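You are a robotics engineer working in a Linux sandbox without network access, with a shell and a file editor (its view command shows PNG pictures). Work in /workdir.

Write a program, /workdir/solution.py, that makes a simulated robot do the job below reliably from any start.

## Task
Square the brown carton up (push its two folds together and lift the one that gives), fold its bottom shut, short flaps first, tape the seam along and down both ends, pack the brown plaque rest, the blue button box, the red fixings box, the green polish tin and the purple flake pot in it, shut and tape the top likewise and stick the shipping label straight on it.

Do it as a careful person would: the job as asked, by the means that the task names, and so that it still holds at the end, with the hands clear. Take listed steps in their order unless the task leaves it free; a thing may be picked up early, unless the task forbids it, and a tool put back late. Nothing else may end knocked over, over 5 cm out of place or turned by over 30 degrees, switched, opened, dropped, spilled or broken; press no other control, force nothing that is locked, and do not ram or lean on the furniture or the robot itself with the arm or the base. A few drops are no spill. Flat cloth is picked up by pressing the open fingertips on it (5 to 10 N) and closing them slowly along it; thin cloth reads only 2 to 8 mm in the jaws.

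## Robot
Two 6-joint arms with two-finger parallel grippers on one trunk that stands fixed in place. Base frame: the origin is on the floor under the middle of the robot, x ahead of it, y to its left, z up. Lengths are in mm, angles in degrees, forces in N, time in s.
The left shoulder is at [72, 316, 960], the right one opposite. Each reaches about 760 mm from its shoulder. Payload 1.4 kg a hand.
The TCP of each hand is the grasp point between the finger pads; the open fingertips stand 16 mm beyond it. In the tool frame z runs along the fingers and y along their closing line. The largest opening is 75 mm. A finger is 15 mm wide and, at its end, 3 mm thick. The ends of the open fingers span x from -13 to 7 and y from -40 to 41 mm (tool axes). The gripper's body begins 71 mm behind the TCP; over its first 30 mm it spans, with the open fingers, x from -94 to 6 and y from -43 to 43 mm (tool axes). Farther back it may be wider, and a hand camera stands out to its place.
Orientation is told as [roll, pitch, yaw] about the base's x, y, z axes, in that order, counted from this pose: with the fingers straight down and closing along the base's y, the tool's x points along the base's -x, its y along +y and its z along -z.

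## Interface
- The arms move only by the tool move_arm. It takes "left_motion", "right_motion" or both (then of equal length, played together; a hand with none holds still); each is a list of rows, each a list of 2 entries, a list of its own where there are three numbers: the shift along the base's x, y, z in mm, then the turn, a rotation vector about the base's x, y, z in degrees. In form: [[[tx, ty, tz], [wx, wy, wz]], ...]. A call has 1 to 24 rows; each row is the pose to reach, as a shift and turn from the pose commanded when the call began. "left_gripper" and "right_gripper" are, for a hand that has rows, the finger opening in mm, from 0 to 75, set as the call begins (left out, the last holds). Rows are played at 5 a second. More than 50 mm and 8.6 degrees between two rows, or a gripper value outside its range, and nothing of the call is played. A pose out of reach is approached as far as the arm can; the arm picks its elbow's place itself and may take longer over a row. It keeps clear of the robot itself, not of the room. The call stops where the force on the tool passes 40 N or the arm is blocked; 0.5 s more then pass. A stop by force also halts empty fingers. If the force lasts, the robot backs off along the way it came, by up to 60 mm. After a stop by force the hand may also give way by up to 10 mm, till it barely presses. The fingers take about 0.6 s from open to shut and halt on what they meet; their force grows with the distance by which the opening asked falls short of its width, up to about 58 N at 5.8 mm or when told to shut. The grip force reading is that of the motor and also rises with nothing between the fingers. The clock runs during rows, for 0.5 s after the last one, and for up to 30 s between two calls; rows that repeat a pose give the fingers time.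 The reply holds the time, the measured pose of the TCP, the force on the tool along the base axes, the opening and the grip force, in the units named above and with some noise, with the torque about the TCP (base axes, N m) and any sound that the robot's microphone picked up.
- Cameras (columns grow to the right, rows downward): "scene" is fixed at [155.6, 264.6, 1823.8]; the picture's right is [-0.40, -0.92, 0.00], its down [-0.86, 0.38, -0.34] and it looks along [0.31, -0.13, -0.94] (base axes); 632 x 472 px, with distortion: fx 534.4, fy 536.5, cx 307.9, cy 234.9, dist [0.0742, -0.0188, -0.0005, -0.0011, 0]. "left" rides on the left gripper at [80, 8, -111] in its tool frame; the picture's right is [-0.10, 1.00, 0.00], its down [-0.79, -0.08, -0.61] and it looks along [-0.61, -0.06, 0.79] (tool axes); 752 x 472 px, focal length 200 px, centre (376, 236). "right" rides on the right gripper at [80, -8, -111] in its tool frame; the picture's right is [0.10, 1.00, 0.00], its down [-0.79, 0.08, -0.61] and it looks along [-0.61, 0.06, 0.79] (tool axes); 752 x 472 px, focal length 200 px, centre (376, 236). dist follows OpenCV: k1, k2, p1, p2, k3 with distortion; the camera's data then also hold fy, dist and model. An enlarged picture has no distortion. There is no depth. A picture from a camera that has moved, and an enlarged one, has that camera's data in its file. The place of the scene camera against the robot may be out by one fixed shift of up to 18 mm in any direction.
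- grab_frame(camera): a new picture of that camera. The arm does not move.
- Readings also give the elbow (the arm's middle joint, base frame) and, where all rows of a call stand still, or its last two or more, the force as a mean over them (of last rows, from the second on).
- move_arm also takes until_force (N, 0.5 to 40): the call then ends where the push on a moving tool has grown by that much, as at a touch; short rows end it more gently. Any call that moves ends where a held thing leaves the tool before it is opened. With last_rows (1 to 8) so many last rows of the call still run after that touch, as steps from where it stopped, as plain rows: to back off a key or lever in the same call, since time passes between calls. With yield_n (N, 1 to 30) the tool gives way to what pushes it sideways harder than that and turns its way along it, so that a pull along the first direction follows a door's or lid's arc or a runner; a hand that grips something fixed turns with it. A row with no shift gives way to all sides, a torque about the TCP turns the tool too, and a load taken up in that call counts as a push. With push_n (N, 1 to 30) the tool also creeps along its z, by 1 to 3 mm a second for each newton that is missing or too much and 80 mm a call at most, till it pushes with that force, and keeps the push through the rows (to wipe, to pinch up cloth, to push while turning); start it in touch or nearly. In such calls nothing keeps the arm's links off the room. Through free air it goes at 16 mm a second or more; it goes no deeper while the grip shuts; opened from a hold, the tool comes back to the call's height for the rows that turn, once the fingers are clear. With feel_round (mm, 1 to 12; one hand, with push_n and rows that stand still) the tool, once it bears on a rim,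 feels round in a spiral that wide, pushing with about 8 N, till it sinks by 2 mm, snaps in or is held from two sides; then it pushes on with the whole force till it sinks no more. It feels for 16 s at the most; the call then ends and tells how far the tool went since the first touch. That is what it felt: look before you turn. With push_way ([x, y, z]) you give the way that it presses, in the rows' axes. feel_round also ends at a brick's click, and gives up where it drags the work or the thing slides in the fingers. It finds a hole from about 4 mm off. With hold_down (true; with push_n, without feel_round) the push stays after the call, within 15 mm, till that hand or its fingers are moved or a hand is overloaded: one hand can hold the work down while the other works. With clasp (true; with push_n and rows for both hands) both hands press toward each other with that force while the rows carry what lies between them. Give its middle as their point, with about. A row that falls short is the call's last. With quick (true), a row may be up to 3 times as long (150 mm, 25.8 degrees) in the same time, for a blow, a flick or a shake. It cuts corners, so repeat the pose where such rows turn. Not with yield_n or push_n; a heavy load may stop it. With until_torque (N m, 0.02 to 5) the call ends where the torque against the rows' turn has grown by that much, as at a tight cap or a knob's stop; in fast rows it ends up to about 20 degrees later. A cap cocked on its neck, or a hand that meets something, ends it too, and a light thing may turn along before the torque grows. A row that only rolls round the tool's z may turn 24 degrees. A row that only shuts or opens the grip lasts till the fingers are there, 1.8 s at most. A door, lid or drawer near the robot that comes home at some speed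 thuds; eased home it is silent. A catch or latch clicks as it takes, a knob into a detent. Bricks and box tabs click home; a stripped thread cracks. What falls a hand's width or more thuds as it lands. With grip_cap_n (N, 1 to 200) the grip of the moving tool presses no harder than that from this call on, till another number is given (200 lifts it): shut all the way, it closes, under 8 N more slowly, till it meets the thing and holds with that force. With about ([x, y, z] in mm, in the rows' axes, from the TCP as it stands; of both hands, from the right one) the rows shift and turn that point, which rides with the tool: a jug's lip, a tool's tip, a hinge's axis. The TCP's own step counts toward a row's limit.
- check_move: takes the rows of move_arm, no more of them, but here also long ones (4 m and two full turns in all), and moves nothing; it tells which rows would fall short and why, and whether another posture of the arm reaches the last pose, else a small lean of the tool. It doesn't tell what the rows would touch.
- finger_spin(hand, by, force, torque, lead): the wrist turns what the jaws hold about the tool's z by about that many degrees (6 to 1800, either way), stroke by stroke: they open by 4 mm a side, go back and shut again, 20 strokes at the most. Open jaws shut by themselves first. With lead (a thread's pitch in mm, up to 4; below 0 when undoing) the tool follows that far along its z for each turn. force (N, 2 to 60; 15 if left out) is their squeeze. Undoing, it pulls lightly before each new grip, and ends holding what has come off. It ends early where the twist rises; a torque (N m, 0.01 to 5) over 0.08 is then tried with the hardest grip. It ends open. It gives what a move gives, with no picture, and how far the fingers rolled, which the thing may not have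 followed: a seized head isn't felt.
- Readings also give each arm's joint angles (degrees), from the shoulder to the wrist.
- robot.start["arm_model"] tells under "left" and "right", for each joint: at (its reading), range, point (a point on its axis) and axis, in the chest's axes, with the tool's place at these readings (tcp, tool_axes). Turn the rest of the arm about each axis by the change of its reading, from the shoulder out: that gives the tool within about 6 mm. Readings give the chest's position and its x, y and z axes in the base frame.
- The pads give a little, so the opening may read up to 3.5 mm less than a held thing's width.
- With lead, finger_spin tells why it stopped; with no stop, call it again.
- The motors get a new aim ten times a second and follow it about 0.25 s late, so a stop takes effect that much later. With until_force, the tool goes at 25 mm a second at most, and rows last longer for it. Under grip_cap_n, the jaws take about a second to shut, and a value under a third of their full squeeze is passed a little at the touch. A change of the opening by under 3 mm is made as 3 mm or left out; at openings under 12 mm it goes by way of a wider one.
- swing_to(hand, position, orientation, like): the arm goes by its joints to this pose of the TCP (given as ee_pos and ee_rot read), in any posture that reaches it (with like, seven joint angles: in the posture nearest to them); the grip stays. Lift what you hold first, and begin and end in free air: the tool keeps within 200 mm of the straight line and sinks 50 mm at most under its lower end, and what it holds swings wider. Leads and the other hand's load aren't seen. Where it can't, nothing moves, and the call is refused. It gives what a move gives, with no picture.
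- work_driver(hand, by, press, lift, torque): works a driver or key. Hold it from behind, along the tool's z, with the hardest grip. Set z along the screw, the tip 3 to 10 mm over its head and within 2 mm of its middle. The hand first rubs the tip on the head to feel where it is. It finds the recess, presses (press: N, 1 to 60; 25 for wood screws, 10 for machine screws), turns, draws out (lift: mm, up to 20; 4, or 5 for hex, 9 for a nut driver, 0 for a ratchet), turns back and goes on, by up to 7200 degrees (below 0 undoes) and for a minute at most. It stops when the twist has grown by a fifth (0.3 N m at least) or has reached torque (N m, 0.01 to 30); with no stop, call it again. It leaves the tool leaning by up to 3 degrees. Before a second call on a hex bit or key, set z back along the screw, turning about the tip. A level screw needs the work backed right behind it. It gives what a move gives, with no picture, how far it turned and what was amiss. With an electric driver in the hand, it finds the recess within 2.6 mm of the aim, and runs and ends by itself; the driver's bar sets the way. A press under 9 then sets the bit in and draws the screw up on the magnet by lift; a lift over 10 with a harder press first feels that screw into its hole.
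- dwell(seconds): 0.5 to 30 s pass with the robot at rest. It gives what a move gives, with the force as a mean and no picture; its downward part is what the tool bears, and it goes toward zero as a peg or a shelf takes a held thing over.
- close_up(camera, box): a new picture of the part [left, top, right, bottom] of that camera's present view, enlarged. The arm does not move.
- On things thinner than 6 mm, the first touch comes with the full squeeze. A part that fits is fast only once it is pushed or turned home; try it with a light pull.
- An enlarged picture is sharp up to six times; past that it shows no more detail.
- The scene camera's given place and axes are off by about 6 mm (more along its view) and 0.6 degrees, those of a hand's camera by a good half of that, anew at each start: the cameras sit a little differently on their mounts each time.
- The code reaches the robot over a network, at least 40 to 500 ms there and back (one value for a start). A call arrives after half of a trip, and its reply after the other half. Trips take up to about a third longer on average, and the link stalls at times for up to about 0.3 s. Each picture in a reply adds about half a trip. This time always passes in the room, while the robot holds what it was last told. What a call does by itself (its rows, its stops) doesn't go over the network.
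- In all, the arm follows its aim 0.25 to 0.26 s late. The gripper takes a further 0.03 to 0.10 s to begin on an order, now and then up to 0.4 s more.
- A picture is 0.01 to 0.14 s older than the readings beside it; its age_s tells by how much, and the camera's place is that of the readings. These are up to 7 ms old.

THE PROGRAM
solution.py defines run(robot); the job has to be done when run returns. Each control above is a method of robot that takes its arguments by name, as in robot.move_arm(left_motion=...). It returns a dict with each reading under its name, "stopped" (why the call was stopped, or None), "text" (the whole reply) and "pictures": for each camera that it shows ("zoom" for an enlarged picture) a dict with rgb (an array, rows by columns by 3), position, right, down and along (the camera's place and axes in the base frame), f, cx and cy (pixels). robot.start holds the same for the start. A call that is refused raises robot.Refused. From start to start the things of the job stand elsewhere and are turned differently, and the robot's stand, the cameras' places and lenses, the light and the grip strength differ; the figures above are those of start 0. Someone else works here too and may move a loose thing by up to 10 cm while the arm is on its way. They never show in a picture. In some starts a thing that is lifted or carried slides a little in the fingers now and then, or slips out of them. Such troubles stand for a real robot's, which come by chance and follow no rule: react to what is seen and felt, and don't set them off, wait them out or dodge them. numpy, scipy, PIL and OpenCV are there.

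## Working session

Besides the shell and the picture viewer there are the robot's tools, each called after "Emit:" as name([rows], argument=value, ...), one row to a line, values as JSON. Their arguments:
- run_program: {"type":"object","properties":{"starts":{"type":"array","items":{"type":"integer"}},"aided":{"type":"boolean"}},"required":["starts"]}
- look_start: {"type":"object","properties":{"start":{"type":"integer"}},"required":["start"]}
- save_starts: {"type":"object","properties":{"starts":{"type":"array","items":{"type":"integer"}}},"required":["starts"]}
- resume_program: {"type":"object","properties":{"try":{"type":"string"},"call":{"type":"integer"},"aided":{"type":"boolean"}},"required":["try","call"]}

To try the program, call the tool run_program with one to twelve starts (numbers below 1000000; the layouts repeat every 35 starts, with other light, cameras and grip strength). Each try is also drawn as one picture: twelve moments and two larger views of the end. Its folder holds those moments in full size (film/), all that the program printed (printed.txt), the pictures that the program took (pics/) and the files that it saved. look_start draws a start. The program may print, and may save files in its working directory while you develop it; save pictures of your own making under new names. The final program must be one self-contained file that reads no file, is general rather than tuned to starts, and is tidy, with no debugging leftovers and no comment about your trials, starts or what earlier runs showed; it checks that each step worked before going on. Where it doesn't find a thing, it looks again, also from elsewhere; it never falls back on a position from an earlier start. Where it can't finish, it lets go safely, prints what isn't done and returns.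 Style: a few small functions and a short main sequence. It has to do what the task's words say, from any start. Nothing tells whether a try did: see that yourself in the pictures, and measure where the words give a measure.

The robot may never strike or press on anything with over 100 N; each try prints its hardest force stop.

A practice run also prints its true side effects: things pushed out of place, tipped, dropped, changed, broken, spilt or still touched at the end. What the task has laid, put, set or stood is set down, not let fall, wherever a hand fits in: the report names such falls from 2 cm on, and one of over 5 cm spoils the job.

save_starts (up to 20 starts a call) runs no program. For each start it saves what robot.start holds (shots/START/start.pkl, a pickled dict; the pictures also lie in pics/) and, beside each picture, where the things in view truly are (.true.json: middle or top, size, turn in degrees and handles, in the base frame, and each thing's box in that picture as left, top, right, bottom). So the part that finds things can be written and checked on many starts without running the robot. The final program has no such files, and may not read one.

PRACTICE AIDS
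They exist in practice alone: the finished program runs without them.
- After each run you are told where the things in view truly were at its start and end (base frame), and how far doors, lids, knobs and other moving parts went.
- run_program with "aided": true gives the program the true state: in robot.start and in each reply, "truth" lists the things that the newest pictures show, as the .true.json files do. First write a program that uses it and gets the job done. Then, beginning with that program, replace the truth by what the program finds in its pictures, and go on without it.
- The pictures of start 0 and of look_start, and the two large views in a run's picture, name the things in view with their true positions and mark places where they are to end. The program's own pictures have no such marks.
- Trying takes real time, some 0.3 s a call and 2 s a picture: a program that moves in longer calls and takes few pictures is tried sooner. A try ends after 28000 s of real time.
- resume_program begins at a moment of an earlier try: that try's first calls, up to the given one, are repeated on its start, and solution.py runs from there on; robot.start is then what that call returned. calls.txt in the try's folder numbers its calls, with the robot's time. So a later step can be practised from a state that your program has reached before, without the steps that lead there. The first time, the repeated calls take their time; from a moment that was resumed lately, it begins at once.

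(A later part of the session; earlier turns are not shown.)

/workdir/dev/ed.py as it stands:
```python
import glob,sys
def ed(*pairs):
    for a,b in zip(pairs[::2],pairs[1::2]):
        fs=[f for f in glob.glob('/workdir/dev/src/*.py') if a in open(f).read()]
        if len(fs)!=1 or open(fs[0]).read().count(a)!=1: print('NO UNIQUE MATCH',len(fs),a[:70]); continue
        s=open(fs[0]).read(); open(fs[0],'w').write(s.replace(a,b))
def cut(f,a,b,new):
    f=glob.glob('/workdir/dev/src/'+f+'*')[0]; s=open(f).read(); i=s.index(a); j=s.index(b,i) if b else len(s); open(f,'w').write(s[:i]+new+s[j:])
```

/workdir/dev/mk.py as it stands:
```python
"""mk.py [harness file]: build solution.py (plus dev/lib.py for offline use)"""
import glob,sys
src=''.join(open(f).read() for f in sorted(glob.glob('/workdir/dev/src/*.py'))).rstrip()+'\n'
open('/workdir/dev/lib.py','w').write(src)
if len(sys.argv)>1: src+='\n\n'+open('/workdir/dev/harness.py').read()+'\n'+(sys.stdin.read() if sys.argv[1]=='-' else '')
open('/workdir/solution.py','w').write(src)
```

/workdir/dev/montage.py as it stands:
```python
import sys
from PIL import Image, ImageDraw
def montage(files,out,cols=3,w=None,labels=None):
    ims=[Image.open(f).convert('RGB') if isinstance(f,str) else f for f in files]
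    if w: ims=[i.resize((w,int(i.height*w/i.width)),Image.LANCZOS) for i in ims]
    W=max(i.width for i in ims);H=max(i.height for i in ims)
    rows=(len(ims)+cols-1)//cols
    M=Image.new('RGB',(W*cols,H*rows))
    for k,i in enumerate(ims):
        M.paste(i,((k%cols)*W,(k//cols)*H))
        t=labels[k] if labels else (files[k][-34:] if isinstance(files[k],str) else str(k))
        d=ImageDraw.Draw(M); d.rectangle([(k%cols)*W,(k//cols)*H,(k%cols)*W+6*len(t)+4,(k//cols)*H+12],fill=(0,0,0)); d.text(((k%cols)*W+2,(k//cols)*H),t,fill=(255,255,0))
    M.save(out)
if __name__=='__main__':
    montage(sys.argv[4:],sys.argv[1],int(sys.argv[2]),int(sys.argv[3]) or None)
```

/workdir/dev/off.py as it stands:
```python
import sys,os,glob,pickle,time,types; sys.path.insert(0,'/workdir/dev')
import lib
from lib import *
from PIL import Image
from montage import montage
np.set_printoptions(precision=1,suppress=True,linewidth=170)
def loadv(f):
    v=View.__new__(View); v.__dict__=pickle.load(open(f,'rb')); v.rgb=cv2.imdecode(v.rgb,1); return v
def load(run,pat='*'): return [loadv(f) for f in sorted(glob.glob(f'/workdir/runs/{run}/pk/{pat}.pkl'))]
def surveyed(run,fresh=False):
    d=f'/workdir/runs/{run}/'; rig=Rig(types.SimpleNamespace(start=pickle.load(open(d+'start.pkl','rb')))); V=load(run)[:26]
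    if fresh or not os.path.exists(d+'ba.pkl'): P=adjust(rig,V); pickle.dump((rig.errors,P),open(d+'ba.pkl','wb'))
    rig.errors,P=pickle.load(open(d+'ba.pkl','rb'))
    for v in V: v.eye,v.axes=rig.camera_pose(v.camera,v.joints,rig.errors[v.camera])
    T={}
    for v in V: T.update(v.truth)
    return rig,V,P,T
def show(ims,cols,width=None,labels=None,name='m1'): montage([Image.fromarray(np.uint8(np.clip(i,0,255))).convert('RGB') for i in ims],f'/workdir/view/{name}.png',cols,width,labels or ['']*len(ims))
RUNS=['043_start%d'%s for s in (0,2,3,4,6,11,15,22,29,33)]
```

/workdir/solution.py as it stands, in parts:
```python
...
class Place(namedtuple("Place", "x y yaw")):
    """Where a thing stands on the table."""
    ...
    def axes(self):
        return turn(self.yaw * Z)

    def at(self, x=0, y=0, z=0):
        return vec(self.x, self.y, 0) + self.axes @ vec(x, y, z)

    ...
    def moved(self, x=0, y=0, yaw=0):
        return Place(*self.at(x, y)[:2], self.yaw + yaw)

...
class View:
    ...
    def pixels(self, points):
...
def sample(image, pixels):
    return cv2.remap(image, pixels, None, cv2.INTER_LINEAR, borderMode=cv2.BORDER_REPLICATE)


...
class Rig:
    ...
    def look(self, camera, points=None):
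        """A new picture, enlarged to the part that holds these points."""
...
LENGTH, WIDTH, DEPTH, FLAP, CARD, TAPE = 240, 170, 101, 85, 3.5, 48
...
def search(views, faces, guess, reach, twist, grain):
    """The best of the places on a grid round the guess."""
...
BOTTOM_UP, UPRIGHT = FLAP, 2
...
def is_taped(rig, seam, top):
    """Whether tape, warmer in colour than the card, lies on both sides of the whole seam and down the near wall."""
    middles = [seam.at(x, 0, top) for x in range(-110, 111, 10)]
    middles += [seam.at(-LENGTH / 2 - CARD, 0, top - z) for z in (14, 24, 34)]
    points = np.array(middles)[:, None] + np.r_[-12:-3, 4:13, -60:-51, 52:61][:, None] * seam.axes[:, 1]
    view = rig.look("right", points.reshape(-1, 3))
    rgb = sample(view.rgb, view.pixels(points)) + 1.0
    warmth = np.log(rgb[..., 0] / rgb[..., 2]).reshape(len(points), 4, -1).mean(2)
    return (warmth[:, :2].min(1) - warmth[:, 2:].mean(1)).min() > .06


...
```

```bash
cd /workdir/dev; cat src/3_vision.py
```

```text
# ---------------------------------------------------------------- shapes: lists of (corners, colour)

def rectangle(length, width, z, x=0, y=0, colour=None):
    return vec(x, y, z) + vec((1, 1, 0), (-1, 1, 0), (-1, -1, 0), (1, -1, 0)) * (length / 2, width / 2, 0), colour


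def disc(length, width, z, x=0, y=0, colour=None):
    return vec(*[(x + length / 2 * cos(a), y + width / 2 * sin(a), z) for a in range(0, 360, 15)]), colour


def line(*ends):
    return vec(*ends), None


def rim(faces, place):
    """Points along the outline of a shape's first face."""
    corners = place.outer(faces[0][0])
    return np.concatenate(np.linspace(corners, np.roll(corners, 1, 0), 200 // len(corners)))


LENGTH, WIDTH, DEPTH, FLAP, CARD, TAPE = 240, 170, 101, 85, 3.5, 48
BOARD, FLAT_HEIGHT, GUN_HEIGHT, LABEL_HEIGHT = 15, 13.5, 44, 90
OPEN, SHUT = (0, 0), (90, 90)
WHITE, DARK, RED, ORANGE = (238, 234, 230), (75, 72, 72), (215, 60, 45), (205, 120, 45)

FLAT_CARTON = [rectangle(271, 410, 11), line((50, 35, 13), (135, 35, 13)), line((-50, 35, 13), (-135, 35, 13))]
TABLE_EDGE = [line(-550 * Y, 550 * Y)]
PACKING_BOARD, ORDER_BOARD = [rectangle(340, 280, BOARD, colour=DARK)], [rectangle(200, 320, BOARD)]
ROLL = 39, 10
GUN = [disc(108, 108, 68, *ROLL, ORANGE), disc(108, 108, 20, *ROLL), disc(74, 74, 71, *ROLL, RED),
       disc(24, 24, 69, 142, -47), rectangle(121, 21, 58, -92.5, -18, RED), rectangle(121, 21, 30, -92.5, -18)]


class Item(namedtuple("Item", "name outline length width height top side slots", defaults=((),))):
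    """A thing to be packed, with the colours of its top and its sides and the widths of slots along its top."""

    @property
    def twist(self):
        return 90 * (self.outline is rectangle)

    def shape(self, floor=BOARD):
        faces = [(self.width, self.height, self.top), (self.width, 0, self.side)]
        faces += [(slot, self.height, None) for slot in self.slots]
        return [self.outline(self.length, width, floor + z, colour=colour) for width, z, colour in faces]


ITEMS = [Item("brown plaque rest", rectangle, 130, 42, 24, (125, 85, 60), (90, 55, 40), (11,)),
         Item("blue button box", rectangle, 100, 56, 28, (75, 98, 140), (45, 62, 95)),
         Item("red fixings box", rectangle, 62, 42, 30, (240, 108, 92), (165, 45, 35)),
         Item("green polish tin", disc, 52, 52, 22, (70, 170, 105), None),
         Item("purple flake pot", disc, 43, 43, 38, WHITE, (85, 60, 115))]


def label_shape(height):
    return [rectangle(114, 76, height, colour=WHITE)]


def standing(floor, upper=OPEN, shear=90):
    """The carton, its length along y and its walls from `floor` up; `upper` holds the short and long flaps' folds."""
    short, long = (WIDTH + CARD) / 2 * vec(sin(shear), -cos(shear), 0), (LENGTH + CARD) / 2 * Y
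    ring = vec(short + long, long - short, -short - long, short - long) + (floor + DEPTH) * Z
    faces = []
    for a, b, fold, drop in zip(ring, np.roll(ring, -1, 0), upper * 2, (3, 0) * 2):
        flap, hinge = FLAP * (np.cross(Z, unit(b - a)) * sin(fold) + Z * cos(fold)), -drop * Z * (fold != 0)
        cut = CARD * unit(np.cross(flap, b - a))
        faces += [(vec(a, b, b + way, a + way) + start, None)
                  for start, way in ((0, -a[2] * Z), (hinge, flap), (hinge + flap - cut / 2, cut))]
    return faces


def taped(floor):
    return standing(floor, SHUT) + [rectangle(TAPE, LENGTH + 2 * CARD, floor + DEPTH + CARD)]


def lying(faces, middle, shear=90):
    """The standing carton, tipped toward the robot; the height `middle` comes to x = 0."""
    shift = vec(0, -WIDTH / 2 * cos(shear), WIDTH / 2 * sin(shear) + CARD)
    return [((corners - middle * Z) @ turn(90 * Y) + shift, None) for corners, _ in faces]


# ---------------------------------------------------------------- finding things

def overhead(views, height, middle=(480, 0), reach=(400, 720), size=2):
    """The median of all views, redrawn from straight above for things of this height."""
    rows, columns = (np.arange(-r, r + size, size) for r in reach)
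    grid = np.stack(np.broadcast_arrays(middle[0] - rows[:, None], middle[1] - columns, height), -1)
    layers, count = [], 0
    for view in views:
        pixels = view.pixels(grid)
        shown = view.shows(pixels)[..., None]
        layers.append(np.where(shown, sample(view.rgb, pixels), 255))
        count = count + shown
    rgb = np.take_along_axis(np.sort(layers, axis=0), count[None] // 2, axis=0)[0]
    return View("overhead", dict(rgb=rgb, position=(*middle, height + 1e5), right=-Y, down=-X, along=-Z,
                                 f=1e5 / size, cx=len(columns) / 2, cy=len(rows) / 2))


def hue(rgb):
    total = np.sum(rgb, -1, keepdims=True, dtype=np.float32) + 30
    return np.concatenate([np.float32(rgb) / total, .15 * np.log(total)], -1)


def unhidden(points, eye, faces):
    """Which points no face hides from the eye."""
    seen, rays = np.ones(len(points), bool), unit(eye - points)
    for corners, _ in faces:
        if len(corners) > 2:
            sides = unit(np.roll(corners, -1, 0) - corners)
            normal = unit(np.cross(sides[0], sides[1]))
            reach = (corners[0] - points) @ normal / (rays @ normal + 1e-9)
            inset = np.cross(sides, (points + rays * reach[:, None])[:, None] - corners) @ normal
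            seen &= (reach < 2) | (inset.min(1) < 2)
    return seen


def evidence(view, faces, place, grain):
    """What the view should show of a shape near this place: points, weights, tangents or None, map to read them in."""
    eye = place.local(view.eye)
    scale = view.focal[0] / np.linalg.norm(eye - faces[0][0].mean(0))
    blur = .6 * grain * scale
    sides = {tuple(np.round(a + b, 2)): (a, b - a)
             for corners, _ in faces for a, b in zip(corners, np.roll(corners, -1, 0))}.values()
    spacing = sum(np.linalg.norm(side) for _, side in sides) / (150 if grain > 4 else 500)
    points, tangents = np.swapaxes([(a + side * (i + .5) / n, unit(side)) for a, side in sides
                                    for n in [1 + int(np.linalg.norm(side) / spacing)] for i in range(n)], 0, 1)
    seen = unhidden(points, eye, faces)
    # Edges that coincide in the picture count once.
    spots = view.pixels(place.outer(points[seen])) / (scale * spacing)
    lengths = spacing / np.exp(-distances(spots, spots) ** 2).sum(1).clip(1)
    yield points[seen], lengths, tangents[seen], blurred(view.edges, blur) * max(1, blur / 1.5)
    for corners, colour in faces:
        if colour:
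            ring = np.r_[corners, (corners + np.roll(corners, 1, 0)) / 2] if len(corners) == 4 else corners[::2]
            points = np.concatenate([ring + share * (ring.mean(0) - ring) for share in (.15, .3, .6)])
            alike = np.exp(-((hue(view.rgb) - hue(colour)) ** 2).sum(2) / .09 ** 2)
            yield points[unhidden(points, eye, faces)], 1, None, blurred(alike, blur)


# `score` tells how well edges and colours match, `support` is the length of edges found less that of edges missed.
Fit = namedtuple("Fit", "place score support")
TRACE, FAINT, CLEAR, UNMISTAKABLE = .15, .22, .38, .85


def search(views, faces, guess, reach, twist, grain):
    """The best of the places on a grid round the guess."""
    radius = max(np.hypot(*corners[:, :2].T).max() for corners, _ in faces)
    xs, ys, yaws = (np.linspace(-r, r, 1 + 2 * int(np.ceil(r / step)))
                    for r, step in ((reach, grain), (reach, grain), (twist, np.degrees(1.3 * grain / radius))))
    shifts = np.stack(np.meshgrid(xs, ys, 0), -1).reshape(-1, 1, 3) + guess.at()
    totals, support = np.zeros((2, len(yaws), len(shifts))), np.zeros(len(yaws))
    counts = np.ones_like(totals)
    for view in views:
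        for points, weights, tangents, chart in evidence(view, faces, guess, grain):
            for i, yaw in enumerate(yaws if len(points) else []):
                frame = turn((guess.yaw + yaw) * Z).T
                pixels = view.pixels(points @ frame + shifts)
                values, shown = sample(chart, pixels), view.shows(pixels) * np.float32(weights)
                if tangents is not None:
                    ahead = view.pixels((points + tangents) @ frame + guess.at())
                    u, v = unit(ahead - pixels[len(shifts) // 2] + 1e-6).T
                    values = values[..., 0] * (v * v - u * u) - values[..., 1] * 2 * u * v
                    support[i] += ((values.clip(0, 1) * shown).max(0) - shown.max(0) / 2).sum()
                totals[int(tangents is None), i] += (values * shown).sum(1)
                counts[int(tangents is None), i] += shown.sum(1)
    edges, colours = totals / counts.max((1, 2), keepdims=True)
    scores = edges * (np.sqrt(colours) if any(colour for _, colour in faces) else 1)
    i, k = np.unravel_index(scores.argmax(), scores.shape)
    return Fit(Place(*shifts[k, 0, :2], guess.yaw + yaws[i]), scores[i, k], support[i])


def fit(views, faces, guess, reach, twist):
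    """Where the shape lies, within `reach` and `twist` of the guess."""
    radius = max(np.hypot(*corners[:, :2].T).max() for corners, _ in faces)
    for grain in (7, 2.3, .7):
        best = search(views, faces, guess, reach, twist, grain)
        guess, reach = best.place, grain * max(1.3, 280 / max(radius, 60))
        twist = min(twist, np.degrees(1.7 * grain / radius))
    return best


def best_fit(views, shapes, guess, reach, twist):
    fits = {state: fit(views, faces, guess, reach, twist) for state, faces in shapes.items()}
    return max(fits.items(), key=lambda pair: pair[1].support)


def corners_of(shapes, place):
    return place.outer(np.concatenate([corners for faces in shapes.values() for corners, _ in faces]))


def glimpse(rig, shapes, guess, cameras, reach, twist, clutter=None):
    """Given a thing's possible shapes by state: the state that new pictures show best, and its fit."""
    region = np.concatenate([corners_of(shapes, guess) + .7 * reach * way for way in (X, -X, Y, -Y)])
    views = [rig.look(camera, region) for camera in cameras]
    if clutter is not None:
        for view in views:
            view.blank(clutter)
    return best_fit(views, shapes, guess, reach, twist)


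def locate(rig, name, shapes, guess, cameras=CAMERAS, reach=115, twist=15, clutter=None):
    """Looks for a thing near the guess, then more widely and from elsewhere. Gives its state and place."""
    for shift in (ZERO, vec(-30, 0, 50), vec(70, 0, 20)):
        if shift.any():
            rig.move(**{hand: rig.shifted(hand, shift) for hand in SIDE if hand in cameras}, rest=1)
            reach, twist = reach + 60, max(twist, min(2.5 * twist, 90))
        state, (place, score, _) = glimpse(rig, shapes, guess, cameras, reach, twist, clutter)
        if score > CLEAR:
            return state, place
    raise Failed(f"the {name} is not to be seen")


def home_in(rig, hand, opening, name, shape_at, viewpoint, place, **options):
    """Looks at a thing from the viewpoint that goes with its place, till two looks agree."""
    for _ in range(5):
        rig.move(**{hand: [viewpoint(place)]}, grip=opening, rest=2)
        guess, place = place, locate(rig, name, {"at rest": shape_at(place)}, place, [hand], **options)[1]
        if place.near(guess, 9, 6):
            return place
    raise Stopped(f"the looks at the {name} do not agree")


def still_there(rig, hand, shape, place):
    """A last look, just before the fingers go round a thing."""
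    found = glimpse(rig, {"at rest": shape}, place, [hand], 25, 4)[1]
    return found.score > TRACE and abs((found.place.at() - place.at()) @ rig.aim[hand].axes[:, 1]) < 12
```

```bash
cd /workdir; grep -c "leant" runs/{079,086,087,091}_start*/log.txt | grep -v ":0"; cd dev; python - <<'E'
from ed import *
ed('''    middles = [seam.at(x, 0, top) for x in range(-110, 111, 10)]
    middles += [seam.at(-LENGTH / 2 - CARD, 0, top - z) for z in (14, 24, 34)]
    points = np.array(middles)[:, None] + np.r_[-12:-3, 4:13, -60:-51, 52:61][:, None] * seam.axes[:, 1]
    view = rig.look("right", points.reshape(-1, 3))
    rgb = sample(view.rgb, view.pixels(points)) + 1.0
    warmth = np.log(rgb[..., 0] / rgb[..., 2]).reshape(len(points), 4, -1).mean(2)
    return (warmth[:, :2].min(1) - warmth[:, 2:].mean(1)).min() > .06
''','''    def least_contrast(misfit):
        rgb = sample(view.rgb, view.pixels(points + misfit * seam.axes[:, 1])) + 1.0
        warmth = np.log(rgb[..., 0] / rgb[..., 2]).reshape(len(points), 4, -1).mean(2)
        return (warmth[:, :2].min(1) - warmth[:, 2:].mean(1)).min()

    middles = [seam.at(x, 0, top) for x in range(-110, 111, 10)]
    middles += [seam.at(-LENGTH / 2 - CARD, 0, top - z) for z in (14, 24, 34)]
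    points = np.array(middles)[:, None] + np.r_[-12:-3, 4:13, -60:-51, 52:61][:, None] * seam.axes[:, 1]
    view = rig.look("right", points.reshape(-1, 3))
    return max(map(least_contrast, (-8, 0, 8))) > .06
''')
E
python mk.py; python - <<'E'
import sys,glob,re,pickle,types
sys.path.insert(0,'/workdir/dev')
from off import *
bad=n_all=0
for run in sorted(sum((glob.glob('/workdir/runs/%s_start*'%r) for r in ('079','086','087','091')),[])):
    L=open(run+'/log.txt').read().split('\n')
    for i,l in enumerate(L):
        if 'TAPED' in l:
            n=int(l.split()[1]); see=[x for x in L[:i] if x.startswith('SEE')][-1]
            p=Place(*map(float,re.search(r'\[(.*?)\]',see).group(1).split())); seam=p.moved(yaw=90)
            top=(BOTTOM_UP if not any('pack' in x and '==' in x for x in L[:i]) else UPRIGHT)+DEPTH+4
            view=loadv(run+'/pk/%03d_right.pkl'%n)
            r=is_taped(types.SimpleNamespace(look=lambda *a:view),seam,top); n_all+=1
            if not r: print(run,n,l)
print(n_all)
E
grep -c "log.txt" ../solution.py; wc -l ../solution.py; python -m pyflakes ../solution.py
```

```text
runs/091_start80/log.txt:2
97
0
1514 ../solution.py
python3.13: No module named pyflakes
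```

Emit:
run_program(starts=[94,95,96,97,98,99,100,101,102,103,104,105])

```text
start 94: the program ran to its end; ended at 881 s after 398 calls; force stops 0; side effects: none; picture: runs/092_start94/film.png
truly, at the start (base frame, mm): brown carton middle [425.0, 124.0, 742.0], turned -65.0 degrees; brown plaque rest middle [649.0, 192.0, 767.0], turned 177.0 degrees; brown carton inside top [384.0, 105.0, 828.0], turned -65.0 degrees; blue button box middle [706.0, 429.0, 769.0], turned 177.0 degrees; red fixings box middle [617.0, 348.0, 770.0], turned 177.0 degrees; green polish tin middle [693.0, 265.0, 766.0], turned 177.0 degrees; purple flake pot middle [722.0, 340.0, 774.0], turned 177.0 degrees; shipping label middle [466.0, -518.0, 830.0], turned -89.0 degrees; brown carton front bottom flap middle [339.0, 85.0, 742.0], turned to 0.0 degrees (shut 90.0, open 0.0); brown carton back bottom flap middle [411.0, -70.0, 752.0], turned to 0.0 degrees (shut 90.0, open 0.0); brown carton left bottom flap middle [328.0, 118.0, 749.0], turned to 0.0 degrees (shut 90.0, open 0.0); brown carton right bottom flap middle [429.0, -100.0, 745.0], turned to -0.0 degrees (shut 90.0, open 0.0); brown carton back wall middle [496.0, -30.0, 752.0], turned to 178.0 degrees (shut 90.0, open 0.0); brown carton left wall middle [410.0, 156.0, 749.0], turned to 2.0 degrees (shut 90.0, open 0.0); brown carton right wall middle [511.0, -62.0, 745.0], turned to 2.0 degrees (shut 90.0, open 0.0); brown carton front top flap middle [510.0, 163.0, 742.0], turned to 0.0 degrees (shut 90.0, open 0.0)
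truly, at the end (base frame, mm): brown carton middle [465.0, -137.0, 792.0], turned -171.0 degrees; brown plaque rest middle [492.0, -86.0, 759.0], turned 9.0 degrees; brown carton inside top [451.0, -51.0, 748.0], turned -171.0 degrees; blue button box middle [514.0, -13.0, 761.0], turned 9.0 degrees; red fixings box middle [382.0, -103.0, 762.0], turned 7.0 degrees; green polish tin middle [367.0, -44.0, 758.0], turned 9.0 degrees; purple flake pot middle [441.0, -30.0, 762.0], turned 13.0 degrees; shipping label middle [457.0, -93.0, 845.0], turned -81.0 degrees; brown carton back top flap middle [443.0, -8.0, 843.0], turned to 90.2 degrees (shut 90.0, open 0.0); brown carton back wall middle [436.0, 34.0, 792.0], turned to 90.2 degrees (shut 90.0, open 0.0); brown carton right top flap middle [373.0, -64.0, 839.0], turned to 90.0 degrees (shut 90.0, open 0.0); red tape gun middle [503.0, -364.0, 784.0], turned -2.0 degrees; brown carton front top flap middle [458.0, -94.0, 843.0], turned to 90.2 degrees (shut 90.0, open 0.0); label feeder middle [492.0, -518.0, 792.0], turned -89.0 degrees; brown carton left top flap middle [528.0, -38.0, 839.0], turned to 90.0 degrees (shut 90.0, open 0.0); packing board middle [510.0, -446.0, 747.0], turned -89.0 degrees
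truly, parts that move: brown carton front bottom flap turns from 90 (shut) to 0 (open) degrees: 0 at the start, 0 to 90.3 on the way, 90 at the end; brown carton back bottom flap turns from 90 (shut) to 0 (open) degrees: 0 at the start, 0 to 90.3 on the way, 90 at the end; brown carton left bottom flap turns from 90 (shut) to 0 (open) degrees: 0 at the start, 0 to 146.1 on the way, 89.7 at the end; brown carton right bottom flap turns from 90 (shut) to 0 (open) degrees: -0 at the start, -0 to 145.1 on the way, 89.7 at the end; brown carton back wall turns from 90 (shut) to 0 (open) degrees: 178 at the start, 45 to 178 on the way, 90.2 at the end; brown carton left wall turns from 90 (shut) to 0 (open) degrees: 2 at the start, 2 to 135 on the way, 89.8 at the end; brown carton right wall turns from 90 (shut) to 0 (open) degrees: 2 at the start, 2 to 135 on the way, 89.8 at the end; brown carton front top flap turns from 90 (shut) to 0 (open) degrees: 0 at the start, -6.4 to 90.3 on the way, 90.2 at the end
The carton is packed, taped and labelled.

start 95: the program ran to its end; ended at 883 s after 391 calls; force stops 0; side effects: none; picture: runs/092_start95/film.png
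truly, at the start (base frame, mm): brown carton middle [377.0, 125.0, 742.0], turned -90.0 degrees; brown plaque rest middle [419.0, 534.0, 767.0], turned 61.0 degrees; brown carton inside top [332.0, 125.0, 828.0], turned -90.0 degrees; blue button box middle [606.0, 378.0, 769.0], turned 61.0 degrees; red fixings box middle [573.0, 493.0, 770.0], turned 61.0 degrees; green polish tin middle [464.0, 463.0, 766.0], turned 61.0 degrees; purple flake pot middle [519.0, 403.0, 774.0], turned 61.0 degrees; shipping label middle [357.0, -417.0, 830.0], turned -90.0 degrees; brown carton back bottom flap middle [283.0, -45.0, 752.0], turned to 0.0 degrees (shut 90.0, open 0.0); brown carton back wall middle [377.0, -45.0, 752.0], turned to 178.0 degrees (shut 90.0, open 0.0); brown carton front bottom flap middle [283.0, 125.0, 742.0], turned to 0.0 degrees (shut 90.0, open 0.0); brown carton left bottom flap middle [287.0, 160.0, 749.0], turned to 0.0 degrees (shut 90.0, open 0.0); brown carton left wall middle [377.0, 160.0, 749.0], turned to 2.0 degrees (shut 90.0, open 0.0); brown carton back top flap middle [471.0, -45.0, 752.0], turned to 0.0 degrees (shut 90.0, open 0.0); brown carton front top flap middle [471.0, 125.0, 742.0], turned to 0.0 degrees (shut 90.0, open 0.0); brown carton left top flap middle [467.0, 160.0, 749.0], turned to 0.0 degrees (shut 90.0, open 0.0)
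truly, at the end (base frame, mm): brown carton middle [457.0, -139.0, 792.0], turned -170.0 degrees; brown carton inside top [442.0, -53.0, 748.0], turned -170.0 degrees; blue button box middle [493.0, -18.0, 761.0], turned -171.0 degrees; shipping label middle [448.0, -94.0, 845.0], turned -80.0 degrees; brown carton right top flap middle [365.0, -67.0, 839.0], turned to 90.0 degrees (shut 90.0, open 0.0); brown carton front top flap middle [450.0, -96.0, 843.0], turned to 90.3 degrees (shut 90.0, open 0.0); red tape gun middle [398.0, -260.0, 784.0], turned -1.0 degrees; label feeder middle [383.0, -417.0, 792.0], turned -90.0 degrees; brown carton right wall middle [322.0, -74.0, 792.0], turned to 89.8 degrees (shut 90.0, open 0.0); brown carton back top flap middle [435.0, -10.0, 843.0], turned to 90.2 degrees (shut 90.0, open 0.0); packing board middle [402.0, -345.0, 747.0], turned -90.0 degrees; brown carton left top flap middle [520.0, -40.0, 839.0], turned to 90.0 degrees (shut 90.0, open 0.0); brown carton front bottom flap middle [450.0, -96.0, 742.0], turned to 90.0 degrees (shut 90.0, open 0.0); brown carton back wall middle [427.0, 32.0, 792.0], turned to 90.2 degrees (shut 90.0, open 0.0); order board middle [527.0, 462.0, 747.0], turned 61.0 degrees
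truly, parts that move: brown carton back bottom flap turns from 90 (shut) to 0 (open) degrees: 0 at the start, 0 to 90.3 on the way, 90 at the end; brown carton back wall turns from 90 (shut) to 0 (open) degrees: 178 at the start, 45 to 178 on the way, 90.2 at the end; brown carton front bottom flap turns from 90 (shut) to 0 (open) degrees: 0 at the start, 0 to 90.3 on the way, 90 at the end; brown carton left bottom flap turns from 90 (shut) to 0 (open) degrees: 0 at the start, 0 to 144.1 on the way, 89.7 at the end; brown carton left wall turns from 90 (shut) to 0 (open) degrees: 2 at the start, 2 to 135 on the way, 89.8 at the end; brown carton back top flap turns from 90 (shut) to 0 (open) degrees: 0 at the start, -0.6 to 90.3 on the way, 90.2 at the end; brown carton front top flap turns from 90 (shut) to 0 (open) degrees: 0 at the start, -3.8 to 90.3 on the way, 90.3 at the end; brown carton left top flap turns from 90 (shut) to 0 (open) degrees: 0 at the start, -74.8 to 137.2 on the way, 90 at the end
The carton is packed, taped and labelled.

start 96: the program ran to its end; ended at 871 s after 398 calls; force stops 0; side effects: none; picture: runs/092_start96/film.png
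truly, at the start (base frame, mm): brown plaque rest middle [452.0, 500.0, 767.0], turned 64.0 degrees; brown carton inside top [392.0, 128.0, 828.0], turned -90.0 degrees; blue button box middle [649.0, 356.0, 769.0], turned 64.0 degrees; red fixings box middle [609.0, 469.0, 770.0], turned 64.0 degrees; green polish tin middle [502.0, 432.0, 766.0], turned 64.0 degrees; purple flake pot middle [561.0, 376.0, 774.0], turned 64.0 degrees; shipping label middle [463.0, -402.0, 830.0], turned -89.0 degrees; brown carton back bottom flap middle [343.0, -42.0, 752.0], turned to 0.0 degrees (shut 90.0, open 0.0); brown carton front bottom flap middle [342.0, 128.0, 742.0], turned to 0.0 degrees (shut 90.0, open 0.0); brown carton left bottom flap middle [346.0, 164.0, 749.0], turned to 0.0 degrees (shut 90.0, open 0.0); brown carton back wall middle [437.0, -41.0, 752.0], turned to 178.0 degrees (shut 90.0, open 0.0); brown carton left wall middle [436.0, 164.0, 749.0], turned to 2.0 degrees (shut 90.0, open 0.0); brown carton back top flap middle [530.0, -41.0, 752.0], turned to 0.0 degrees (shut 90.0, open 0.0); brown carton front top flap middle [530.0, 129.0, 742.0], turned to 0.0 degrees (shut 90.0, open 0.0); brown carton left top flap middle [526.0, 164.0, 749.0], turned to 0.0 degrees (shut 90.0, open 0.0); red tape gun middle [504.0, -244.0, 784.0], turned 1.0 degrees
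truly, at the end (base frame, mm): brown carton middle [462.0, -121.0, 792.0], turned -168.0 degrees; brown carton inside top [444.0, -36.0, 748.0], turned -168.0 degrees; blue button box middle [496.0, 3.0, 761.0], turned -167.0 degrees; shipping label middle [451.0, -73.0, 845.0], turned -78.0 degrees; brown carton right top flap middle [367.0, -53.0, 839.0], turned to 90.0 degrees (shut 90.0, open 0.0); brown carton front top flap middle [453.0, -79.0, 843.0], turned to 90.2 degrees (shut 90.0, open 0.0); brown carton right wall middle [325.0, -62.0, 792.0], turned to 89.8 degrees (shut 90.0, open 0.0); brown carton back top flap middle [434.0, 7.0, 843.0], turned to 90.2 degrees (shut 90.0, open 0.0); red tape gun middle [501.0, -243.0, 784.0], turned -1.0 degrees; label feeder middle [489.0, -401.0, 792.0], turned -89.0 degrees; brown carton left top flap middle [521.0, -20.0, 839.0], turned to 90.0 degrees (shut 90.0, open 0.0); packing board middle [507.0, -329.0, 747.0], turned -89.0 degrees; brown carton front bottom flap middle [453.0, -79.0, 742.0], turned to 90.0 degrees (shut 90.0, open 0.0); brown carton back wall middle [425.0, 49.0, 792.0], turned to 90.2 degrees (shut 90.0, open 0.0)
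truly, parts that move: brown carton back bottom flap turns from 90 (shut) to 0 (open) degrees: 0 at the start, 0 to 90.3 on the way, 90 at the end; brown carton front bottom flap turns from 90 (shut) to 0 (open) degrees: 0 at the start, 0 to 90.3 on the way, 90 at the end; brown carton left bottom flap turns from 90 (shut) to 0 (open) degrees: 0 at the start, 0 to 144.1 on the way, 89.7 at the end; brown carton back wall turns from 90 (shut) to 0 (open) degrees: 178 at the start, 45 to 178 on the way, 90.2 at the end; brown carton left wall turns from 90 (shut) to 0 (open) degrees: 2 at the start, 2 to 135 on the way, 89.8 at the end; brown carton back top flap turns from 90 (shut) to 0 (open) degrees: 0 at the start, -0.5 to 90.3 on the way, 90.2 at the end; brown carton front top flap turns from 90 (shut) to 0 (open) degrees: 0 at the start, -4.8 to 90.3 on the way, 90.2 at the end; brown carton left top flap turns from 90 (shut) to 0 (open) degrees: 0 at the start, -77.7 to 137.2 on the way, 90 at the end
The carton is packed, taped and labelled.

start 97: the program ran to its end; ended at 984 s after 411 calls; force stops 0; side effects: none; picture: runs/092_start97/film.png
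truly, at the start (base frame, mm): brown carton middle [527.0, 125.0, 742.0], turned -90.0 degrees; brown plaque rest middle [429.0, 443.0, 767.0], turned 115.0 degrees; brown carton inside top [482.0, 125.0, 828.0], turned -90.0 degrees; blue button box middle [666.0, 504.0, 769.0], turned 115.0 degrees; red fixings box middle [553.0, 545.0, 770.0], turned 115.0 degrees; green polish tin middle [514.0, 439.0, 766.0], turned 115.0 degrees; purple flake pot middle [594.0, 448.0, 774.0], turned 115.0 degrees; shipping label middle [507.0, -417.0, 830.0], turned -90.0 degrees; brown carton back bottom flap middle [433.0, -45.0, 752.0], turned to 0.0 degrees (shut 90.0, open 0.0); brown carton right bottom flap middle [437.0, -80.0, 745.0], turned to -0.0 degrees (shut 90.0, open 0.0); brown carton front bottom flap middle [433.0, 125.0, 742.0], turned to 0.0 degrees (shut 90.0, open 0.0); brown carton left bottom flap middle [437.0, 160.0, 749.0], turned to 0.0 degrees (shut 90.0, open 0.0); brown carton back wall middle [527.0, -45.0, 752.0], turned to 178.0 degrees (shut 90.0, open 0.0); brown carton left wall middle [527.0, 160.0, 749.0], turned to 2.0 degrees (shut 90.0, open 0.0); brown carton back top flap middle [621.0, -45.0, 752.0], turned to 0.0 degrees (shut 90.0, open 0.0); order board middle [551.0, 489.0, 747.0], turned 115.0 degrees
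truly, at the end (base frame, mm): brown carton middle [473.0, -140.0, 792.0], turned -169.0 degrees; brown carton inside top [456.0, -55.0, 748.0], turned -169.0 degrees; shipping label middle [467.0, -94.0, 845.0], turned -78.0 degrees; brown carton right top flap middle [379.0, -70.0, 839.0], turned to 90.0 degrees (shut 90.0, open 0.0); brown carton front top flap middle [465.0, -97.0, 843.0], turned to 90.2 degrees (shut 90.0, open 0.0); brown carton right wall middle [336.0, -78.0, 792.0], turned to 89.8 degrees (shut 90.0, open 0.0); brown carton back top flap middle [447.0, -12.0, 843.0], turned to 90.1 degrees (shut 90.0, open 0.0); brown carton left top flap middle [533.0, -39.0, 839.0], turned to 90.0 degrees (shut 90.0, open 0.0); red tape gun middle [551.0, -256.0, 784.0], turned -2.0 degrees; label feeder middle [533.0, -417.0, 792.0], turned -90.0 degrees; brown carton front bottom flap middle [465.0, -97.0, 742.0], turned to 90.0 degrees (shut 90.0, open 0.0); brown carton back wall middle [439.0, 31.0, 792.0], turned to 90.2 degrees (shut 90.0, open 0.0); packing board middle [552.0, -345.0, 747.0], turned -90.0 degrees
truly, parts that move: brown carton back bottom flap turns from 90 (shut) to 0 (open) degrees: 0 at the start, -0.1 to 90.3 on the way, 90 at the end; brown carton right bottom flap turns from 90 (shut) to 0 (open) degrees: -0 at the start, -0 to 145.4 on the way, 89.7 at the end; brown carton front bottom flap turns from 90 (shut) to 0 (open) degrees: 0 at the start, 0 to 90.3 on the way, 90 at the end; brown carton left bottom flap turns from 90 (shut) to 0 (open) degrees: 0 at the start, 0 to 144.1 on the way, 89.7 at the end; brown carton back wall turns from 90 (shut) to 0 (open) degrees: 178 at the start, 45 to 178 on the way, 90.2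 at the end; brown carton left wall turns from 90 (shut) to 0 (open) degrees: 2 at the start, 2 to 121.5 on the way, 89.8 at the end; brown carton back top flap turns from 90 (shut) to 0 (open) degrees: 0 at the start, -0.1 to 90.3 on the way, 90.1 at the end; brown carton left top flap turns from 90 (shut) to 0 (open) degrees: 0 at the start, -74.3 to 137.2 on the way, 90 at the end
The carton is packed, taped and labelled.

start 98: the program ran to its end; ended at 911 s after 414 calls; force stops 0; side effects: none; picture: runs/092_start98/film.png
truly, at the start (base frame, mm): brown carton middle [498.0, 57.0, 742.0], turned -92.0 degrees; brown plaque rest middle [539.0, 311.0, 767.0], turned 147.0 degrees; brown carton inside top [453.0, 58.0, 828.0], turned -92.0 degrees; blue button box middle [707.0, 488.0, 769.0], turned 147.0 degrees; red fixings box middle [589.0, 463.0, 770.0], turned 147.0 degrees; green polish tin middle [613.0, 352.0, 766.0], turned 147.0 degrees; purple flake pot middle [676.0, 404.0, 774.0], turned 147.0 degrees; shipping label middle [449.0, -473.0, 830.0], turned -88.0 degrees; brown carton back bottom flap middle [398.0, -110.0, 752.0], turned to 0.0 degrees (shut 90.0, open 0.0); brown carton right bottom flap middle [401.0, -145.0, 745.0], turned to -0.0 degrees (shut 90.0, open 0.0); brown carton front bottom flap middle [404.0, 60.0, 742.0], turned to 0.0 degrees (shut 90.0, open 0.0); brown carton left bottom flap middle [409.0, 95.0, 749.0], turned to 0.0 degrees (shut 90.0, open 0.0); brown carton back wall middle [492.0, -113.0, 752.0], turned to 178.0 degrees (shut 90.0, open 0.0); brown carton right wall middle [491.0, -148.0, 745.0], turned to 2.0 degrees (shut 90.0, open 0.0); brown carton left wall middle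 [499.0, 92.0, 749.0], turned to 2.0 degrees (shut 90.0, open 0.0); brown carton back top flap middle [586.0, -116.0, 752.0], turned to 0.0 degrees (shut 90.0, open 0.0)
truly, at the end (base frame, mm): brown carton middle [452.0, -141.0, 792.0], turned -170.0 degrees; brown plaque rest middle [472.0, -84.0, 759.0], turned 10.0 degrees; brown carton inside top [437.0, -56.0, 748.0], turned -170.0 degrees; shipping label middle [442.0, -94.0, 845.0], turned -79.0 degrees; brown carton right top flap middle [359.0, -70.0, 839.0], turned to 90.0 degrees (shut 90.0, open 0.0); brown carton front top flap middle [444.0, -99.0, 843.0], turned to 90.3 degrees (shut 90.0, open 0.0); brown carton right wall middle [316.0, -77.0, 792.0], turned to 89.8 degrees (shut 90.0, open 0.0); red tape gun middle [502.0, -314.0, 784.0], turned 0.0 degrees; brown carton back top flap middle [428.0, -13.0, 843.0], turned to 90.2 degrees (shut 90.0, open 0.0); label feeder middle [475.0, -472.0, 792.0], turned -88.0 degrees; brown carton back wall middle [421.0, 30.0, 792.0], turned to 90.2 degrees (shut 90.0, open 0.0); brown carton left top flap middle [514.0, -42.0, 839.0], turned to 90.0 degrees (shut 90.0, open 0.0); packing board middle [491.0, -400.0, 747.0], turned -88.0 degrees; brown carton front bottom flap middle [444.0, -99.0, 742.0], turned to 90.0 degrees (shut 90.0, open 0.0)
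truly, parts that move: brown carton back bottom flap turns from 90 (shut) to 0 (open) degrees: 0 at the start, 0 to 90.3 on the way, 90 at the end; brown carton right bottom flap turns from 90 (shut) to 0 (open) degrees: -0 at the start, -0 to 143.8 on the way, 89.7 at the end; brown carton front bottom flap turns from 90 (shut) to 0 (open) degrees: 0 at the start, 0 to 90.3 on the way, 90 at the end; brown carton left bottom flap turns from 90 (shut) to 0 (open) degrees: 0 at the start, 0 to 144.6 on the way, 89.7 at the end; brown carton back wall turns from 90 (shut) to 0 (open) degrees: 178 at the start, 45 to 178 on the way, 90.2 at the end; brown carton right wall turns from 90 (shut) to 0 (open) degrees: 2 at the start, 2 to 135 on the way, 89.8 at the end; brown carton left wall turns from 90 (shut) to 0 (open) degrees: 2 at the start, 2 to 121.9 on the way, 89.8 at the end; brown carton back top flap turns from 90 (shut) to 0 (open) degrees: 0 at the start, -0.6 to 90.3 on the way, 90.2 at the end
Backing off: stopped in row 6 (left hand): the held thing left the tool; the commanded pose is now the measured one
The carton is packed, taped and labelled.

start 99: the program ran to its end; ended at 822 s after 383 calls; force stops 0; side effects: none; picture: runs/092_start99/film.png
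truly, at the start (base frame, mm): brown carton middle [428.0, 80.0, 742.0], turned -85.0 degrees; brown plaque rest middle [417.0, 469.0, 767.0], turned 58.0 degrees; brown carton inside top [383.0, 76.0, 828.0], turned -85.0 degrees; blue button box middle [598.0, 305.0, 769.0], turned 58.0 degrees; red fixings box middle [570.0, 422.0, 770.0], turned 58.0 degrees; green polish tin middle [460.0, 396.0, 766.0], turned 58.0 degrees; purple flake pot middle [512.0, 334.0, 774.0], turned 58.0 degrees; shipping label middle [463.0, -480.0, 830.0], turned -92.0 degrees; label feeder middle [489.0, -481.0, 792.0], turned -92.0 degrees; packing board middle [510.0, -410.0, 747.0], turned -92.0 degrees; red tape gun middle [511.0, -325.0, 784.0], turned -2.0 degrees; brown carton right bottom flap middle [357.0, -133.0, 745.0], turned to -0.0 degrees (shut 90.0, open 0.0); brown carton back bottom flap middle [350.0, -98.0, 752.0], turned to 0.0 degrees (shut 90.0, open 0.0); brown carton right wall middle [447.0, -125.0, 745.0], turned to 2.0 degrees (shut 90.0, open 0.0); brown carton back wall middle [444.0, -89.0, 752.0], turned to 178.0 degrees (shut 90.0, open 0.0); order board middle [522.0, 392.0, 747.0], turned 58.0 degrees
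truly, at the end (base frame, mm): brown carton middle [466.0, -143.0, 792.0], turned -171.0 degrees; brown carton inside top [452.0, -57.0, 748.0], turned -171.0 degrees; blue button box middle [515.0, -19.0, 761.0], turned -172.0 degrees; shipping label middle [457.0, -95.0, 845.0], turned -81.0 degrees; brown carton right top flap middle [374.0, -69.0, 839.0], turned to 90.0 degrees (shut 90.0, open 0.0); brown carton front top flap middle [459.0, -100.0, 843.0], turned to 90.3 degrees (shut 90.0, open 0.0); brown carton right wall middle [331.0, -76.0, 792.0], turned to 89.7 degrees (shut 90.0, open 0.0); red tape gun middle [511.0, -326.0, 784.0], turned -4.0 degrees; brown carton back top flap middle [444.0, -14.0, 843.0], turned to 90.2 degrees (shut 90.0, open 0.0); label feeder middle [489.0, -481.0, 792.0], turned -92.0 degrees; brown carton back wall middle [437.0, 29.0, 792.0], turned to 90.3 degrees (shut 90.0, open 0.0); brown carton left top flap middle [529.0, -44.0, 839.0], turned to 90.0 degrees (shut 90.0, open 0.0); packing board middle [510.0, -410.0, 747.0], turned -92.0 degrees; order board middle [522.0, 392.0, 747.0], turned 58.0 degrees; brown carton front bottom flap middle [459.0, -100.0, 742.0], turned to 90.0 degrees (shut 90.0, open 0.0)
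truly, parts that move: brown carton right bottom flap turns from 90 (shut) to 0 (open) degrees: -0 at the start, -0 to 143.1 on the way, 89.7 at the end; brown carton back bottom flap turns from 90 (shut) to 0 (open) degrees: 0 at the start, 0 to 90.3 on the way, 90 at the end; brown carton right wall turns from 90 (shut) to 0 (open) degrees: 2 at the start, 2 to 135 on the way, 89.7 at the end; brown carton back wall turns from 90 (shut) to 0 (open) degrees: 178 at the start, 45 to 178 on the way, 90.3 at the end; brown carton left top flap turns from 90 (shut) to 0 (open) degrees: 0 at the start, -75.7 to 137.3 on the way, 90 at the end; brown carton left wall turns from 90 (shut) to 0 (open) degrees: 2 at the start, 2 to 121.1 on the way, 89.7 at the end; brown carton right top flap turns from 90 (shut) to 0 (open) degrees: -0 at the start, -71.9 to 135.2 on the way, 90 at the end; brown carton left bottom flap turns from 90 (shut) to 0 (open) degrees: 0 at the start, 0 to 144.4 on the way, 89.7 at the end
The carton is packed, taped and labelled.

start 100: the program ran to its end; ended at 926 s after 390 calls; force stops 0; side effects: none; picture: runs/092_start100/film.png
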